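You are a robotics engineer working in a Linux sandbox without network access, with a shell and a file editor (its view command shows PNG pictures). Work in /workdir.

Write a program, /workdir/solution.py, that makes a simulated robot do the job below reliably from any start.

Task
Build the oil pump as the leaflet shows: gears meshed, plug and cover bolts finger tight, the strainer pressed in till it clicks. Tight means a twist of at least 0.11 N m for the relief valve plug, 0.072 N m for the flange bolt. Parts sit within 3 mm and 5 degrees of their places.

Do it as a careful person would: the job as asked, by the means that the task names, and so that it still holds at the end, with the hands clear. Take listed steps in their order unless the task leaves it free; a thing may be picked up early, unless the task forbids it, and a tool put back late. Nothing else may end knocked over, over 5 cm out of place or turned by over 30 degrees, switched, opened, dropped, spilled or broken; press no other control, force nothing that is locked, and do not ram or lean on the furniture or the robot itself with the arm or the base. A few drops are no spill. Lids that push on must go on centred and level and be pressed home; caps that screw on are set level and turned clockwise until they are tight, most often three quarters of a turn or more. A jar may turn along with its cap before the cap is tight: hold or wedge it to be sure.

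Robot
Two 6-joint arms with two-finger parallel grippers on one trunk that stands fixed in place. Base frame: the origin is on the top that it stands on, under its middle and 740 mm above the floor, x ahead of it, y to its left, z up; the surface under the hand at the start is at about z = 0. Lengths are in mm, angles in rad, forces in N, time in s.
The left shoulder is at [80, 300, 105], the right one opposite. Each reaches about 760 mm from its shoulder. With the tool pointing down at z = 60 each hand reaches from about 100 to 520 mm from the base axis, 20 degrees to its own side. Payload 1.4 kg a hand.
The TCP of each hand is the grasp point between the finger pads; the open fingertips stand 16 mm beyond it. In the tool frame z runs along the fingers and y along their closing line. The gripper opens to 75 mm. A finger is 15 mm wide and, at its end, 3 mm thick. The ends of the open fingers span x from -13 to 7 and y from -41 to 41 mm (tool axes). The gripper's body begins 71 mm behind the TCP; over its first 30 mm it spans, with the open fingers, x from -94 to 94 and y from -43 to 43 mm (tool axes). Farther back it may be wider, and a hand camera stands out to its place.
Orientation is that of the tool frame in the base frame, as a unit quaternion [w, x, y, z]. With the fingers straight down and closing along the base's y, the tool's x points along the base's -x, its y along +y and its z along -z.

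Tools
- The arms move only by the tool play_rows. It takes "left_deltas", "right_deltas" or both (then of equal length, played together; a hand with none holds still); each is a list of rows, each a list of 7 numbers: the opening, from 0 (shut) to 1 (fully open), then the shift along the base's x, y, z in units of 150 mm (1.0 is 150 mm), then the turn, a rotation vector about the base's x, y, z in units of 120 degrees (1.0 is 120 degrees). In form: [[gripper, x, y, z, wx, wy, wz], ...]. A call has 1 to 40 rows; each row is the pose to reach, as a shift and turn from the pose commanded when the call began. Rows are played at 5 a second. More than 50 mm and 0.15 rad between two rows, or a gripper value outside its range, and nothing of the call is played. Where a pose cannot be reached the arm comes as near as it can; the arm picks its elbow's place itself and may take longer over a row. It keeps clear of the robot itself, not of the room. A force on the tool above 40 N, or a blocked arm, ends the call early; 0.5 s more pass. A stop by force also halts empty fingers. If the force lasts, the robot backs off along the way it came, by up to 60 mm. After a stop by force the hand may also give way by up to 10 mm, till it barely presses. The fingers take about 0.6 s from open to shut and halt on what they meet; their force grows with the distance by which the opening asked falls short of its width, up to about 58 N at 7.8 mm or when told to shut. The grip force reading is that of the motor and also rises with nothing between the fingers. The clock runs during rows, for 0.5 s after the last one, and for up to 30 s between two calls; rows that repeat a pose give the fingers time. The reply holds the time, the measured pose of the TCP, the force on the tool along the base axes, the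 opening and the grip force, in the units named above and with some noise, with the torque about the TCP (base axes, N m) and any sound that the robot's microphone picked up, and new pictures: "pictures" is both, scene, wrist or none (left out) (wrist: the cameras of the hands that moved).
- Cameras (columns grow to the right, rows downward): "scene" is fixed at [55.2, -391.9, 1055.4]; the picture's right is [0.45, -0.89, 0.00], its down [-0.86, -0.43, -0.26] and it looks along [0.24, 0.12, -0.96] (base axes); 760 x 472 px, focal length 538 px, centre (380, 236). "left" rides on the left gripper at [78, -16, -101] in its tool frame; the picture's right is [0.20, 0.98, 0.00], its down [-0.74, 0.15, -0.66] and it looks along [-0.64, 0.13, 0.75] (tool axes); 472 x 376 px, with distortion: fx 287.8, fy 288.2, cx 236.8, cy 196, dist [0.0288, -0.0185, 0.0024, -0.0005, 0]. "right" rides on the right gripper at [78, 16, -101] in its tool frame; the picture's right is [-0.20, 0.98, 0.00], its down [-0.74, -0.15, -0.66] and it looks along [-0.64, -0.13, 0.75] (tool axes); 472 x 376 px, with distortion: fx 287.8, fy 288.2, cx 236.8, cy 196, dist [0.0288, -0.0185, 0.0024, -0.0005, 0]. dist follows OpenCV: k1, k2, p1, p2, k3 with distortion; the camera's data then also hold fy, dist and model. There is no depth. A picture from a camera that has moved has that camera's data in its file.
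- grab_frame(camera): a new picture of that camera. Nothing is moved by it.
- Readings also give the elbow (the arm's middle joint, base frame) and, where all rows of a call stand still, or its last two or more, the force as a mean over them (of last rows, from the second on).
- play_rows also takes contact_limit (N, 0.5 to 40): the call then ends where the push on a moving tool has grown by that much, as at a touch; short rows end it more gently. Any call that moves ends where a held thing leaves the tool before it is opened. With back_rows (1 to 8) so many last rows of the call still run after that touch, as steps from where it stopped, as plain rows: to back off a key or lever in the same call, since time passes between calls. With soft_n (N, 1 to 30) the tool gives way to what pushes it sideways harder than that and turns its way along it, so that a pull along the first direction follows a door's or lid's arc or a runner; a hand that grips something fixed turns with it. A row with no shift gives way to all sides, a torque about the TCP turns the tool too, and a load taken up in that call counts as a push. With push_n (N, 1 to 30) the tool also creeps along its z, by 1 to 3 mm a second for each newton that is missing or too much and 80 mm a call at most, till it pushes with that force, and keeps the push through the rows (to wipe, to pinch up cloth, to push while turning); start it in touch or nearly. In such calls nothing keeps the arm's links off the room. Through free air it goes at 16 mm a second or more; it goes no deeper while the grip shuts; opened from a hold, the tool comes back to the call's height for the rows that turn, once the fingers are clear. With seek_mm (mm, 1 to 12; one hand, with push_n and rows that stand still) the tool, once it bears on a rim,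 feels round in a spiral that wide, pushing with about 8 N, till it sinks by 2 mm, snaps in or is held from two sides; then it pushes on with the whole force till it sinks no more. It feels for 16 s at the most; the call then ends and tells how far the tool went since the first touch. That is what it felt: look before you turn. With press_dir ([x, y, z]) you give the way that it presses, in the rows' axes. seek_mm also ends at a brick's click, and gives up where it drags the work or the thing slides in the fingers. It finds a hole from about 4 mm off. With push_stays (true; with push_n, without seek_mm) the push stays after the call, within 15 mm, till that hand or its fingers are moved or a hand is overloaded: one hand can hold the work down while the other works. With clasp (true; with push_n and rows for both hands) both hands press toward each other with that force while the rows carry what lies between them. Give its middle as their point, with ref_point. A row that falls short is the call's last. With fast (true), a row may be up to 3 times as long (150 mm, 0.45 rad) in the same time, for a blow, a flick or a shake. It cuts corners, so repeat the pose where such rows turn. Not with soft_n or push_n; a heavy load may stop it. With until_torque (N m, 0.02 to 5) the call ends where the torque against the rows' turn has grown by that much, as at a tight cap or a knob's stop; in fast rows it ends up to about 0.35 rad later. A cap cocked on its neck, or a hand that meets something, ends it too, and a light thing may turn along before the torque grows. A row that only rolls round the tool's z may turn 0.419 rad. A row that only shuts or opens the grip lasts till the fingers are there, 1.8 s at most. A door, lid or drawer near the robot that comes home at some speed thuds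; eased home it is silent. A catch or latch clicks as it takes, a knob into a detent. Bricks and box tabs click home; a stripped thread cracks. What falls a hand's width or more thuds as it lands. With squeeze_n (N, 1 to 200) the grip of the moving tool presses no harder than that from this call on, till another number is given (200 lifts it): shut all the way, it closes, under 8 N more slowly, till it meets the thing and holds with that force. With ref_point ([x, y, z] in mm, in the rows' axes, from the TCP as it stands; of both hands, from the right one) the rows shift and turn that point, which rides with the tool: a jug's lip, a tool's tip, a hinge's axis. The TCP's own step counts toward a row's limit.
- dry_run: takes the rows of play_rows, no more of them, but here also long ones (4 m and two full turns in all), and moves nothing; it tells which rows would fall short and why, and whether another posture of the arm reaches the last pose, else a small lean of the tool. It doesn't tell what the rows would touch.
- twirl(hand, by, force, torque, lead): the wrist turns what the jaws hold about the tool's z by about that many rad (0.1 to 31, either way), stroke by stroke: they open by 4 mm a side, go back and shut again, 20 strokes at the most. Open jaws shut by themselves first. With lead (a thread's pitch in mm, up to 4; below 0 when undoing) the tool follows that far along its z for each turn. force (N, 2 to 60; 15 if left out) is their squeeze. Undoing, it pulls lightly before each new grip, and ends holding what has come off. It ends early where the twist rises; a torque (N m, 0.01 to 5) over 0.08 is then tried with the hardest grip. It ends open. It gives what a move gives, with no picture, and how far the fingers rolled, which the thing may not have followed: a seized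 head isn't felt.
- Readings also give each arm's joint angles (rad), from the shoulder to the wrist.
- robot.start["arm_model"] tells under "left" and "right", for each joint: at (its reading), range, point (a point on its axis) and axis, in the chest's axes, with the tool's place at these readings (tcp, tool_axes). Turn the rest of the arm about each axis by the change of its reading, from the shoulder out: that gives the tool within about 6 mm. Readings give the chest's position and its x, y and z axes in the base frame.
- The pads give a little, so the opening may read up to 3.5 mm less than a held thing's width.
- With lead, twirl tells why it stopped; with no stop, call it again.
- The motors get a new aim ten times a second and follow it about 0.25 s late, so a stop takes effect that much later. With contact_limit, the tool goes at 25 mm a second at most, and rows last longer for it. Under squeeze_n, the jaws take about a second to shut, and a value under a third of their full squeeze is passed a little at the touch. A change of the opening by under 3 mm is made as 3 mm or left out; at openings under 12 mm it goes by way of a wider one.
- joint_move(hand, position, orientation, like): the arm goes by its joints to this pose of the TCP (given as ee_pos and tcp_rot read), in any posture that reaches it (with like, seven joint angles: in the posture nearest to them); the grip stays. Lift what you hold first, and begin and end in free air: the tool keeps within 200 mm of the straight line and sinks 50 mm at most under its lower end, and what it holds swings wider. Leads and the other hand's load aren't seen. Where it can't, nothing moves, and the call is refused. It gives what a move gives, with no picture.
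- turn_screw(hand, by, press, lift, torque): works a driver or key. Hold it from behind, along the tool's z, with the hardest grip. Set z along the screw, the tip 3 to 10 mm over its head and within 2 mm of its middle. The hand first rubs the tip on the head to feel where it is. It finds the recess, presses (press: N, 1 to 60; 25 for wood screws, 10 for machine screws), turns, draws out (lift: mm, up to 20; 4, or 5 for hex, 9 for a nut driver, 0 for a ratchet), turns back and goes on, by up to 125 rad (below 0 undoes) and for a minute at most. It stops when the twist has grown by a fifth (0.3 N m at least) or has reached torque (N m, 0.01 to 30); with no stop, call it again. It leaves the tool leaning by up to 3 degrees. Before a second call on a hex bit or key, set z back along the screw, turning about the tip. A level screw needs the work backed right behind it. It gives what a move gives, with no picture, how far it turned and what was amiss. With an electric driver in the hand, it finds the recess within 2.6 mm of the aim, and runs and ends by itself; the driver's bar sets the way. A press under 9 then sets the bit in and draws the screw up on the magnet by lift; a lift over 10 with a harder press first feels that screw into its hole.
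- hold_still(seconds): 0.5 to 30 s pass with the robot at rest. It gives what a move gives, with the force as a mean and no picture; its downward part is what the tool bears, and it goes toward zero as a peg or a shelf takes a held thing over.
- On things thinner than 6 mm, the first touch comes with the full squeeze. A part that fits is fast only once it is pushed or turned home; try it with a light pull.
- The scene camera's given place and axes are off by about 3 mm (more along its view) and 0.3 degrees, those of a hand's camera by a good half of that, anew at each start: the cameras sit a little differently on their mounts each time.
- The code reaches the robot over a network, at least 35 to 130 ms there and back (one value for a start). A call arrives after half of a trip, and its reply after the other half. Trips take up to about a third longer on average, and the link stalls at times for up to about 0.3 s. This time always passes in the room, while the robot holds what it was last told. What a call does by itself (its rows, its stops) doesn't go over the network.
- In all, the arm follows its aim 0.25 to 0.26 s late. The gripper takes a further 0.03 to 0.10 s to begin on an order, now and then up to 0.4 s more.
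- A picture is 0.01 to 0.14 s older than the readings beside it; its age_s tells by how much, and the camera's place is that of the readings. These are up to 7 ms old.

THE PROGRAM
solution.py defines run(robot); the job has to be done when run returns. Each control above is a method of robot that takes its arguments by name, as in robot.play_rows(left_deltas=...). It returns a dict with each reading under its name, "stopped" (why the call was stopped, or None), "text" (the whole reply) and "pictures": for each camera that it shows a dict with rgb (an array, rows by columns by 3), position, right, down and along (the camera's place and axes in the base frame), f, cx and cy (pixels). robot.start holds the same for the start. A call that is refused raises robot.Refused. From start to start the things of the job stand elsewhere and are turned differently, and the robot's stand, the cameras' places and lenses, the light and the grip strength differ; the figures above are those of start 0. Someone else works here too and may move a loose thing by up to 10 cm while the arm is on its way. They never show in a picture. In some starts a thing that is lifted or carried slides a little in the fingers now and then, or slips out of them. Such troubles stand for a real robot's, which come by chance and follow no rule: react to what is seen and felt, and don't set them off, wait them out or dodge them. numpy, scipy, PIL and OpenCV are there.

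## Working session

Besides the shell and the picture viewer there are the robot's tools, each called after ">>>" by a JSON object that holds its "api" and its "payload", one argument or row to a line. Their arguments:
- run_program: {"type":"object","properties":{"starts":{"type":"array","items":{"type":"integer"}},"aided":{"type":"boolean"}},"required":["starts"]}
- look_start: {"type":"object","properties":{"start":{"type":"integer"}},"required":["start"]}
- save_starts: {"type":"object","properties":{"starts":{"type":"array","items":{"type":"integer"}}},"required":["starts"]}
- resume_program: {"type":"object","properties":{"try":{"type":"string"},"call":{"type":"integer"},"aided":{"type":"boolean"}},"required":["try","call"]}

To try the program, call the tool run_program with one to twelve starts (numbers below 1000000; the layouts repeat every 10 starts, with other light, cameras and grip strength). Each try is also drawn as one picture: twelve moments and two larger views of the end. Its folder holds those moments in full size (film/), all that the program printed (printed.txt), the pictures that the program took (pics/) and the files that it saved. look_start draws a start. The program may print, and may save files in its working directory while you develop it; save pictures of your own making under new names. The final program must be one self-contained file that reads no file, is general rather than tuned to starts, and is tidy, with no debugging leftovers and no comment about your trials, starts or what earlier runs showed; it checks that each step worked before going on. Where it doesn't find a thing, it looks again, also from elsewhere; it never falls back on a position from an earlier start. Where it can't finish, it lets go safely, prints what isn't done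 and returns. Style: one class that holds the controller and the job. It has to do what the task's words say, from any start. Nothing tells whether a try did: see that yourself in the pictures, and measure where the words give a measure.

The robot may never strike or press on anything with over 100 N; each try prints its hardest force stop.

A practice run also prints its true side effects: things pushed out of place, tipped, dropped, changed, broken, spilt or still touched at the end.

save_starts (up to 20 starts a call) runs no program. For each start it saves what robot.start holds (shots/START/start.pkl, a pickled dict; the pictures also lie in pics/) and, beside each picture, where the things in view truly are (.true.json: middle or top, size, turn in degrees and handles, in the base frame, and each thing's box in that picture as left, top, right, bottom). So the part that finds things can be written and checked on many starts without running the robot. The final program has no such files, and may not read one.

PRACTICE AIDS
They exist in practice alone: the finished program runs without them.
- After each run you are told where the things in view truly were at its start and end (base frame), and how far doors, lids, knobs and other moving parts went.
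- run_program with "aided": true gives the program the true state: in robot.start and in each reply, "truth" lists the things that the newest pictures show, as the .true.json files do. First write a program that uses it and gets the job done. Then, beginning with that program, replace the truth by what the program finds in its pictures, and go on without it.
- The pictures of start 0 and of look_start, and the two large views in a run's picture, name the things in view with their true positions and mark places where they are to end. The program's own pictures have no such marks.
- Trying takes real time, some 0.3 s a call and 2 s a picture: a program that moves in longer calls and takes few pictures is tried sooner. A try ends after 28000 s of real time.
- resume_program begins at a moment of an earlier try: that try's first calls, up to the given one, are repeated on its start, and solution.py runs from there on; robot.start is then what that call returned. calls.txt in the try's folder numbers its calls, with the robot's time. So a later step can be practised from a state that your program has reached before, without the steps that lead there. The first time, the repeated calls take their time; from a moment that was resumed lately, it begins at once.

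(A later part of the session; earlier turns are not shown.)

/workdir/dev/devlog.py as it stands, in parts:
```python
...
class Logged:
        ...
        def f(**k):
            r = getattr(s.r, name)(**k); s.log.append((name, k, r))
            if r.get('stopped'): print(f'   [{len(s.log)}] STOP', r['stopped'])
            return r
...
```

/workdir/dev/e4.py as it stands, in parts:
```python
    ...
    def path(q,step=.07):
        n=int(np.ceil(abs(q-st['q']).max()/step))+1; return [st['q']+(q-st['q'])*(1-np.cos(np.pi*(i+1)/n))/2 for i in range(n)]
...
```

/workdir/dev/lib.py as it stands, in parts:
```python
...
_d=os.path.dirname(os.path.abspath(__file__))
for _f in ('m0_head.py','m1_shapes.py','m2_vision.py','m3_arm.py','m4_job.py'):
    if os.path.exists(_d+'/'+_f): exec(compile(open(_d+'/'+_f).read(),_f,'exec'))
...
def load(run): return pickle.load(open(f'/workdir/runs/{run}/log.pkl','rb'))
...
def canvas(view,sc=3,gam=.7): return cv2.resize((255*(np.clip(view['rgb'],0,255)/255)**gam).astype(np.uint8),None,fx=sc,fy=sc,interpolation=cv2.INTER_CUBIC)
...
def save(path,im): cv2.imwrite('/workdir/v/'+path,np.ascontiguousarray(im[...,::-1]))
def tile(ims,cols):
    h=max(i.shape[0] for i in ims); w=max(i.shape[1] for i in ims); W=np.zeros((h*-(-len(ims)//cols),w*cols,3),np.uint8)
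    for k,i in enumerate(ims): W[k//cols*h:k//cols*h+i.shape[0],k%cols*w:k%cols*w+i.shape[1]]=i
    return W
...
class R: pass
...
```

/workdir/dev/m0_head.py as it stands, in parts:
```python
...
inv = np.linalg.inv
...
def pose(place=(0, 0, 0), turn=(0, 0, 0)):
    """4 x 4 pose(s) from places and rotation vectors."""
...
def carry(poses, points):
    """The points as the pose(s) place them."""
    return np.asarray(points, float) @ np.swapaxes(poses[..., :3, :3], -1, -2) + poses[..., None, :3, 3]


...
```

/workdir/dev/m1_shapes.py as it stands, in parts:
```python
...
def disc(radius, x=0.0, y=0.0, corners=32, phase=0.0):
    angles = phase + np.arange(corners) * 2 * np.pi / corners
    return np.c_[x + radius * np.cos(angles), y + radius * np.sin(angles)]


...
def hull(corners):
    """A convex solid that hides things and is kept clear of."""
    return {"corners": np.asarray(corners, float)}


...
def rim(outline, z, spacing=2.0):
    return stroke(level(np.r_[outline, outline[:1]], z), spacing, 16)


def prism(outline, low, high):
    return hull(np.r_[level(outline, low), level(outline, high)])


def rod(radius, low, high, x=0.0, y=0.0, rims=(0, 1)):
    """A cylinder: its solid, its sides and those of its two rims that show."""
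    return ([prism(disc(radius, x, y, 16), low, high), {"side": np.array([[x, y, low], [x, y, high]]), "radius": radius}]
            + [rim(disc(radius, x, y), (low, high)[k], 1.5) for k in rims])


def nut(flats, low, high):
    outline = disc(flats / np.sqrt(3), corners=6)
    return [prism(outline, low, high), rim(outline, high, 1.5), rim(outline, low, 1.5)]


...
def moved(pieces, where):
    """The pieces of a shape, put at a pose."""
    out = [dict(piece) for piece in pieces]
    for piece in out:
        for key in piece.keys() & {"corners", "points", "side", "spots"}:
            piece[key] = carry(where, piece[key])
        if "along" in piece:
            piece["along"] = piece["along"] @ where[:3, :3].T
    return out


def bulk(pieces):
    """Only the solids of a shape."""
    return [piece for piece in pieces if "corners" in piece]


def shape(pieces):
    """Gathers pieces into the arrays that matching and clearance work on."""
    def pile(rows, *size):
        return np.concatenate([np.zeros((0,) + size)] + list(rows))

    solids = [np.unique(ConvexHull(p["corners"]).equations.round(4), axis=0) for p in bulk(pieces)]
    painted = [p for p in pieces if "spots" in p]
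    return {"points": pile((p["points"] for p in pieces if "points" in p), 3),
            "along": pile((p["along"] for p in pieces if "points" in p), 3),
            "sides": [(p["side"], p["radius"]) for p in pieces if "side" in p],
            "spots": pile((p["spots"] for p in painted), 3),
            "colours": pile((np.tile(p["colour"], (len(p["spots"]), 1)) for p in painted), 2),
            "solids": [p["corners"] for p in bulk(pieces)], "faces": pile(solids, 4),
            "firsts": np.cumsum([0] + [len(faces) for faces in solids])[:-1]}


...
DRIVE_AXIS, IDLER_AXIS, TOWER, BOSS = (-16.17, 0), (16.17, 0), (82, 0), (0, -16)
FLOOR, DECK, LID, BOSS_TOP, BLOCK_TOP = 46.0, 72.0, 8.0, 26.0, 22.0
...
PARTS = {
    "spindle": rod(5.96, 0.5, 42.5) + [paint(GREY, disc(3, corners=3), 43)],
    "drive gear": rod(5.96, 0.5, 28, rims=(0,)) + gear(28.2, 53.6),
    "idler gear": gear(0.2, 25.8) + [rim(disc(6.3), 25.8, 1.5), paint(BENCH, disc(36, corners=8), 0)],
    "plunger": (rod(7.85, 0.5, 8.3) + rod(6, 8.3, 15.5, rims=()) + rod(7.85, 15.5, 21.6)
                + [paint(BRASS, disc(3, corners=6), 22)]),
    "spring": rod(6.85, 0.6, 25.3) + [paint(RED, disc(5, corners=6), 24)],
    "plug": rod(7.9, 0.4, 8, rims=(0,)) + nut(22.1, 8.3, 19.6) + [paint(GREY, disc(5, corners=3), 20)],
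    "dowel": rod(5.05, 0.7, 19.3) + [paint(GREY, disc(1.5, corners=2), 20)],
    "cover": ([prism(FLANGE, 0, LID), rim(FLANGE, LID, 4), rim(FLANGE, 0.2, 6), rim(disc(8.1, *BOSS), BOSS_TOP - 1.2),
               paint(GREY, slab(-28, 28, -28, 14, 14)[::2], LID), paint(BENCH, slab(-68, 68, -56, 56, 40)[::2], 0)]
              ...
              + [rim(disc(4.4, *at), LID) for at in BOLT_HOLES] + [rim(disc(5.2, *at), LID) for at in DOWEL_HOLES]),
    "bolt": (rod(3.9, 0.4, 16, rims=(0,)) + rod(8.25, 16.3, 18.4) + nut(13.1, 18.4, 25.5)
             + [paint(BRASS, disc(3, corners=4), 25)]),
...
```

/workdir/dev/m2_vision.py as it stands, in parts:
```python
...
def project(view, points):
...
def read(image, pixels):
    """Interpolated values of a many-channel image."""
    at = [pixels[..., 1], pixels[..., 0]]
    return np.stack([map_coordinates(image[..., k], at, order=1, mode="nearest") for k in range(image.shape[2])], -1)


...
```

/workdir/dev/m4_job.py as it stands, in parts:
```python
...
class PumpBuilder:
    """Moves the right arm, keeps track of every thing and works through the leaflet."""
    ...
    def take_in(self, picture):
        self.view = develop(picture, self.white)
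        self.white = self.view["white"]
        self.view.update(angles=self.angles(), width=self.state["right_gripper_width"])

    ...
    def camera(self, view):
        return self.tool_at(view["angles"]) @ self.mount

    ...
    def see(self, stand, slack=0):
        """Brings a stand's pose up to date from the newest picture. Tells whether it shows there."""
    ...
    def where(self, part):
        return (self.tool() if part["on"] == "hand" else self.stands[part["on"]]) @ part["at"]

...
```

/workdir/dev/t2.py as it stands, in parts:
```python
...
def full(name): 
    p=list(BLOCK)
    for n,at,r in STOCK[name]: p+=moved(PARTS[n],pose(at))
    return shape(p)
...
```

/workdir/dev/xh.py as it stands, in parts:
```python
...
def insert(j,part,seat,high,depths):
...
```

>>> {"api": "run_program", "payload": {
  "starts": [1,2],
  "aided": true
}}

```text
start 1: the program ran to its end; ended at 356 s after 82 calls; force stops 0; side effects: none; picture: runs/018_start1/film.png
truly, at the start (base frame, mm): idler spindle middle [192.0, -140.0, 30.0], turned -70.0 degrees; drive gear middle [173.0, -88.0, 33.0], turned -70.0 degrees; idler gear middle [254.0, 32.0, 13.0], turned -20.0 degrees; relief plunger middle [209.0, -187.0, 25.0], turned -70.0 degrees; relief spring middle [155.0, -207.0, 25.0], turned -70.0 degrees; pump cover middle [553.0, -171.0, 13.0], turned -40.0 degrees; dowel middle [118.0, -108.0, 24.0], turned -70.0 degrees; dowel middle [136.0, -155.0, 24.0], turned -70.0 degrees; relief valve plug middle [515.0, -346.0, 27.0], turned -39.0 degrees; oil strainer middle [579.0, -402.0, 44.0], turned -39.0 degrees; flange bolt middle [471.0, -385.0, 25.0], turned -39.0 degrees; flange bolt middle [502.0, -410.0, 25.0], turned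 -22.0 degrees; flange bolt middle [533.0, -435.0, 25.0], turned -5.0 degrees; flange bolt middle [564.0, -460.0, 25.0], turned 12.0 degrees; pump leaflet middle [600.0, 26.0, 133.0], turned -42.0 degrees; wide parts block middle [164.0, -145.0, 11.0], turned -70.0 degrees
truly, at the end (base frame, mm): idler spindle middle [192.0, -140.0, 30.0], turned -70.0 degrees; drive gear middle [173.0, -88.0, 33.0], turned -70.0 degrees; idler gear middle [254.0, 32.0, 13.0], turned -20.0 degrees; relief plunger middle [209.0, -187.0, 25.0], turned -70.0 degrees; relief spring middle [155.0, -207.0, 25.0], turned -70.0 degrees; pump cover middle [553.0, -171.0, 13.0], turned -40.0 degrees; dowel middle [118.0, -108.0, 24.0], turned -70.0 degrees; dowel middle [136.0, -155.0, 24.0], turned -70.0 degrees; oil strainer middle [579.0, -402.0, 44.0], turned -39.0 degrees; flange bolt middle [502.0, -410.0, 25.0], turned -22.0 degrees; flange bolt middle [533.0, -435.0, 25.0], turned -5.0 degrees; flange bolt middle [564.0, -460.0, 25.0], turned 12.0 degrees; bolt block middle [538.0, -397.0, 11.0], turned -39.0 degrees; pump leaflet middle [600.0, 26.0, 133.0], turned -42.0 degrees
A mean [ 0.6 -0.3 -0.4 -1.6  1.2  2.8] [0.4 0.3 0.1] sd [0.8 1.9 1.6 2.1 1.  1.2] [0.43, 0.24, 0.44]
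B mean [ 0.6 -0.5  0.2 -1.4  1.4  2.7] [0.3 0.2 0.1] sd [1.5 1.7 4.  1.9 1.  1.5] [0.81, 0.31, 0.43]
C mean [ 0.6 -0.2  0.1 -1.9  1.2  3.6] [ 0.4  0.3 -0. ] sd [1.3 2.2 5.1 2.  1.  0.9] [0.84, 0.25, 0.48]
D mean [-0.4 -0.8  1.1 -1.8  0.3  2.6] [ 0.2  0.  -0. ] sd [1.  1.6 2.7 1.5 1.  1.2] [0.66, 0.33, 0.69]
E mean [-0.   1.1 -3.2 -0.3  1.8  2.9] [0.8 0.1 0.3] sd [2.2 2.4 4.7 1.8 1.1 2.3] [0.85, 0.71, 0.57]
A mean [-0.3  2.7 -1.3  3.9  1.5  0.7] [-0.8 -0.4 -1.3] sd [0.9 2.7 9.1 2.5 1.  0.9] [1.87, 0.51, 2.07]
B mean [-0.2 -0.8  1.4 -1.2  1.4  0.7] [ 0.  -0.3  0. ] sd [0.9 3.2 7.2 4.6 1.1 1. ] [1.77, 0.38, 1.84]
C mean [-0.1  3.8 -5.2  2.2  1.9  0.7] [ 0.4 -0.4 -0.5] sd [ 0.9  3.  11.5  2.   1.2  1. ] [2.33, 0.32, 2.86]
D mean [-0.3  2.2 -2.6  1.1  1.4  0.9] [ 0.2 -0.4 -0.4] sd [ 1.   3.5 10.8  3.7  1.1  0.9] [1.6, 0.42, 1.77]
E mean [-0.2 -0.3  0.2 -1.8  0.4  0.7] [ 0.4 -0.1  0.2] sd [0.9 1.9 6.7 3.1 1.7 0.9] [1.77, 0.36, 2.28]

start 2: the program ran to its end; ended at 352 s after 82 calls; force stops 0; side effects: none; picture: runs/018_start2/film.png
truly, at the start (base frame, mm): idler spindle middle [203.0, -118.0, 30.0], turned -75.0 degrees; drive gear middle [189.0, -65.0, 33.0], turned -75.0 degrees; idler gear middle [276.0, 128.0, 13.0], turned -54.0 degrees; relief plunger middle [216.0, -166.0, 25.0], turned -75.0 degrees; relief spring middle [160.0, -181.0, 25.0], turned -75.0 degrees; pump cover middle [642.0, -222.0, 13.0], turned -42.0 degrees; dowel middle [133.0, -80.0, 24.0], turned -75.0 degrees; dowel middle [146.0, -128.0, 24.0], turned -75.0 degrees; relief valve plug middle [440.0, -353.0, 27.0], turned -29.0 degrees; oil strainer middle [513.0, -397.0, 44.0], turned -29.0 degrees; flange bolt middle [403.0, -399.0, 25.0], turned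 -29.0 degrees; flange bolt middle [438.0, -419.0, 25.0], turned -12.0 degrees; flange bolt middle [473.0, -438.0, 25.0], turned 5.0 degrees; flange bolt middle [508.0, -457.0, 25.0], turned 22.0 degrees; bolt block middle [472.0, -399.0, 11.0], turned -29.0 degrees; pump leaflet middle [532.0, 93.0, 133.0], turned -47.0 degrees
truly, at the end (base frame, mm): idler spindle middle [203.0, -118.0, 30.0], turned -75.0 degrees; drive gear middle [189.0, -65.0, 33.0], turned -75.0 degrees; idler gear middle [276.0, 128.0, 13.0], turned -54.0 degrees; relief plunger middle [216.0, -166.0, 25.0], turned -75.0 degrees; relief spring middle [160.0, -181.0, 25.0], turned -75.0 degrees; pump cover middle [642.0, -222.0, 13.0], turned -42.0 degrees; dowel middle [133.0, -80.0, 24.0], turned -75.0 degrees; dowel middle [146.0, -128.0, 24.0], turned -75.0 degrees; relief valve plug middle [440.0, -353.0, 27.0], turned -29.0 degrees; oil strainer middle [513.0, -397.0, 44.0], turned -29.0 degrees; flange bolt middle [403.0, -399.0, 25.0], turned -29.0 degrees; flange bolt middle [438.0, -419.0, 25.0], turned -12.0 degrees; flange bolt middle [473.0, -438.0, 25.0], turned 5.0 degrees; flange bolt middle [508.0, -457.0, 25.0], turned 22.0 degrees; bolt block middle [472.0, -399.0, 11.0], turned -29.0 degrees; pump leaflet middle [532.0, 93.0, 133.0], turned -47.0 degrees
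A mean [ 0.6  0.3 -1.1 -0.5  1.   1.6] [0.3 0.2 0.1] sd [0.9 1.8 4.  2.3 1.3 1.2] [0.75, 0.21, 0.54]
B mean [-0.  -1.   2.3 -1.7  0.6  1.3] [-0.1 -0.1 -0.2] sd [1.5 1.7 2.3 1.7 1.  0.7] [0.34, 0.48, 0.56]
C mean [ 1.1 -0.8  2.  -2.3  1.   1.3] [ 0.   0.3 -0.3] sd [0.9 2.4 3.8 2.1 1.  1.3] [0.97, 0.36, 0.51]
D mean [ 0.3 -1.4  4.1 -2.2  0.9  1.5] [-0.4 -0.1 -0.5] sd [1.3 1.8 4.5 1.7 1.1 1. ] [1.02, 0.46, 0.43]
E mean [ 0.6 -0.7  1.6 -1.4  0.3  1. ] [-0.1  0.1 -0.2] sd [0.9 1.9 4.8 2.3 1.1 1.5] [0.81, 0.45, 0.92]
A mean [-0.7  1.5 -4.1  1.1  1.4 -2.1] [ 0.5 -0.7  0.5] sd [0.8 4.3 9.6 4.5 0.6 1.3] [1.87, 0.41, 2.22]
B mean [-0.6  0.1 -2.8  0.6  1.6 -1.5] [ 0.4 -0.7  0.8] sd [1.6 4.5 9.5 4.3 1.  1.4] [1.6, 0.72, 1.95]
C mean [-0.8  0.6 -4.9 -1.8  0.6 -1.6] [ 1.5 -0.6  1.4] sd [0.6 4.6 5.9 5.3 1.6 1.5] [1.27, 0.36, 1.97]
D mean [ 0.1 -0.7  0.3 -1.8  2.1 -1.4] [ 0.4 -0.4  0.4] sd [ 0.6  4.8 10.1  4.3  0.5  1.2] [1.17, 0.31, 1.92]
E mean [-0.5 -1.4  1.5 -2.4  0.9 -1.5] [ 0.4 -0.5  0.4] sd [1.1 3.5 7.9 6.3 1.  1.4] [1.8, 0.48, 2.3]
```

```bash
cd /workdir
cat dev/fitshape.py; python3 - <<'EOF'
import sys; sys.path.insert(0,'dev')
from lib import *
ims=[]
for r,n,box in [('008',22,0),('009',41,0),('009',55,0),('014',7,0),('015',7,0),('015',10,0),('010',6,0),('009',49,1),('009',63,1),('014',15,1)]:
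    rep=load(r+'_start0')[1][n-1][2]; im=rep['pictures']['right']['rgb']
    im=im[115:215,200:270] if not box else im[60:160,200:270]
    ims.append(cv2.resize((255*(im/255)**.6).astype(np.uint8),None,fx=4.6,fy=4.6,interpolation=cv2.INTER_CUBIC))
save('a.png',tile(ims,5))
EOF
```

```text
import lib
from lib import *
_stroke=lib.stroke; CNT={'l':None,'i':0}
def stroke2(path,spacing,least=1):
    if CNT['l'] is None: return _stroke(path,spacing,least)
    if CNT['i']>=len(CNT['l']): CNT['l'].append(len(_stroke(path,spacing,least)['points']))
    n=CNT['l'][CNT['i']]; CNT['i']+=1
    return _stroke(path,1e9,n)
lib.stroke=stroke2; stroke=stroke2
def allpts(model,where):
    points, along = [model["points"]], [model["along"]]
    for (low, high), radius in model["sides"]:
        axis = (high - low) / norm(high - low); toward = inv(where)[:3, 3] - low; toward -= axis * (toward @ axis)
        near = min(radius / norm(toward), 1.0); toward /= norm(toward)
        for side in (1, -1):
            out = radius * (near * toward + side * np.sqrt(1 - near ** 2) * np.cross(axis, toward))
            line = _stroke([low + out, high + out], 1e9, 6); points.append(line["points"]); along.append(line["along"])
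    return np.concatenate(points), np.concatenate(along)
def fit(build,g,views,poses,reaches=(3,3,2,2,1.5,1.5),spread=[10,10,10,.03,.03,.3],gs=1.5):
    names=list(g); n=len(names); g0=dict(g); CNT['l']=[]
    def mk(g): CNT['i']=0; return shape(build(**g))
    P0=[p.copy() for p in poses]; m=len(views)
    for R in reaches:
        S=mk(g); Sd=[mk(dict(g,**{k:g[k]+.02})) for k in names]; Js=[];rs=[];ws=[]
        for j,(v,P) in enumerate(zip(views,poses)):
            X,A=allpts(S,P); pl=carry(P,X); keep=in_picture(v,project(v,pl))&~hidden(pl,S,P,-.35)
            for sc,at in v['screens']: keep&=~hidden(pl,sc,at,.6)
            px,nn=edge_normals(v,P,X[keep],A[keep]); gap,w=nearest_edges(v,px,nn,R); Jm=np.zeros((len(px),n+6*m))
            for i,s in enumerate(Sd): Jm[:,i]=((project(v,carry(P,allpts(s,P)[0][keep]))-px)*nn).sum(1)/.02
            for i in range(6):
                e=np.zeros(6); e[i]=1e-4; Jm[:,n+6*j+i]=((project(v,carry(P@nudge(e),X[keep]))-px)*nn).sum(1)/1e-4
            Js.append(Jm); rs.append(gap); ws.append(w)
        Jm=np.concatenate(Js); r=np.concatenate(rs); w=np.concatenate(ws); sp=np.r_[[gs]*n,list(spread)*m]
        x0=np.r_[[g[k]-g0[k] for k in names],np.concatenate([twist(inv(a)@b) for a,b in zip(P0,poses)])]; d=np.zeros(len(sp))
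        for _ in range(5):
            t=w/(1+((r-Jm@d)/(.3*R))**2)/.36; H=Jm.T*t@Jm+np.diag(sp**-2.); d=np.linalg.solve(H,Jm.T*t@r-x0/sp**2)
        for i,k in enumerate(names): g[k]+=d[i]
        for j in range(m): poses[j]=poses[j]@nudge(d[n+6*j:n+6*j+6])
    sd=np.sqrt(np.diag(inv(H))); print({k:f'{g[k]:.2f}±{sd[i]:.2f}' for i,k in enumerate(names)},'share',np.mean(np.minimum(2*w,1)*(abs(r-Jm@d)<.8)).round(2))
    S=mk(g); CNT['l']=None; return S
def crop(v,S,P,sc=5,w=130,h=110,at=(0,0,10),raw=False):
    c=project(v,carry(P,[at]))[0]; x=int(np.clip(c[0]-w/2,0,472-w)); y=int(np.clip(c[1]-h/2,0,376-h))
    im=canvas(v,sc)
    if not raw: im=dots(im,v,S,P,v['screens'])
    return im[y*sc:(y+h)*sc,x*sc:(x+w)*sc]
```

View /workdir/v/a.png

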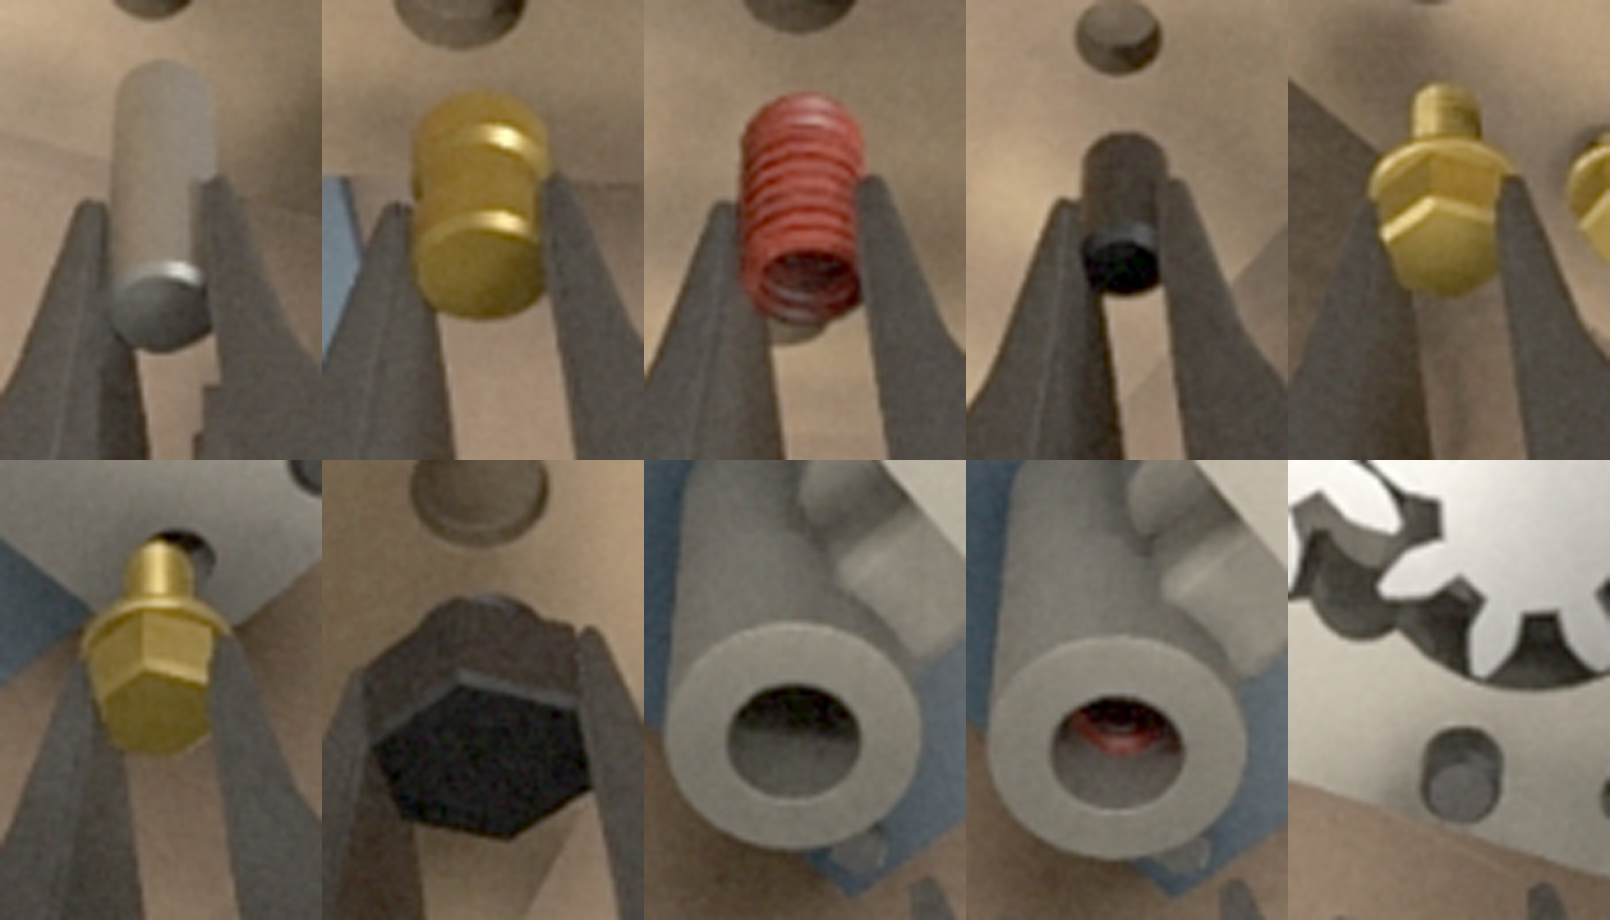

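```bash
cd /workdir/dev; python3 - <<'EOF'
from lib import *
r=load('017_start0')[1][48][2]; print({k:v for k,v in r.items() if not k.startswith(('left','right','chest','truth','text','pictures'))})
s=open('m1_shapes.py').read()
s=s.replace('''    return {"corners": np.asarray(corners, float)}
''','''    return {"corners": np.asarray(corners, float), "faces": np.unique(ConvexHull(corners).equations.round(4), axis=0)}
''')
s=s.replace('''        if "along" in piece:
            piece["along"] = piece["along"] @ where[:3, :3].T
''','''        if "along" in piece:
            piece["along"] = piece["along"] @ where[:3, :3].T
        if "faces" in piece:
            piece["faces"] = piece["faces"] @ inv(where)
''')
s=s.replace('''    solids = [np.unique(ConvexHull(p["corners"]).equations.round(4), axis=0) for p in bulk(pieces)]
''','''    solids = [p["faces"] for p in bulk(pieces)]
''')
s=s.replace('''def nut(flats, low, high):
    outline = disc(flats / np.sqrt(3), corners=6)
    return [prism(outline, low, high), rim(outline, high, 1.5), rim(outline, low, 1.5)]
''','''def pin(radius, low, high, bevel):
    """A cylinder with a bevel round its top."""
    return rod(radius, low, high - bevel) + [rim(disc(radius - bevel), high, 1.5)]


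def nut(flats, low, high, bevel):
    outline, top = (disc(across / np.sqrt(3), corners=6) for across in (flats, flats - 2 * bevel))
    return [prism(outline, low, high - bevel), rim(outline, low, 1.5), rim(outline, high - bevel, 1.5), rim(top, high, 1.5)]
''')
s=s.replace('rod(5.96, 0.5, 42.5) +','pin(5.96, 0.8, 43, 0.9) +')
s=s.replace('rod(7.85, 15.5, 21.6)','pin(7.85, 15.5, 22, 0.9)').replace('rod(7.85, 0.5, 8.3)','rod(7.85, 0.8, 8.3)')
s=s.replace('rod(6.85, 0.6, 25.3) +','rod(6.85, 1.0, 25.3, rims=(0,)) +')
s=s.replace('nut(22.1, 8.3, 19.6)','nut(22.1, 8.5, 20, 0.9)')
s=s.replace('rod(5.05, 0.7, 19.3)','pin(5.0, 1.0, 20, 1.0)')
s=s.replace('nut(13.1, 18.4, 25.5)','nut(13.1, 18.4, 26, 0.7)')
s=s.replace('rim(disc(8.1, *BOSS), BOSS_TOP - 1.2)','rim(disc(8.1, *BOSS), BOSS_TOP - 1.0)')
open('m1_shapes.py','w').write(s)
EOF
cat > t8.py <<'EOF'
from lib import *
S=pickle.load(open('/workdir/runs/009_start0/f.state','rb')); st=load('008_start0')[0]
r=R(); r.start=st; j=PumpBuilder(r); j.__dict__.update(S); j.stands['pump']=j.stands['pump']@pose([0,0,-2]); j.bench-=2
j.parts=[p for p in j.parts if p['on']!='pump']
ims=[]
for n in (5,7,9):
    rep=load('008_start0')[1][n-1][2]; j.state=rep; j.take_in(rep['pictures']['right']); j.see('pump',6); v=j.view
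    P=inv(j.camera(v))@j.stands['pump']
    for z in (12.5,):
        ax=np.arange(-110,140,.25); ay=np.arange(-75,75,.25); g=np.stack(np.meshgrid(ax,ay),-1)
        px=project(v,carry(P,np.dstack([g,np.full(g.shape[:2],z)]))).astype(np.float32)
        ims.append(cv2.remap(canvas(v,1),px,None,cv2.INTER_CUBIC)[::-1])
save('a.png',cv2.resize(tile(ims,2),None,fx=.8,fy=.8))
EOF
python3 t8.py
```

```text
{'stopped': None, 'time_s': 1015.4, 'heard': 'snap'}
```

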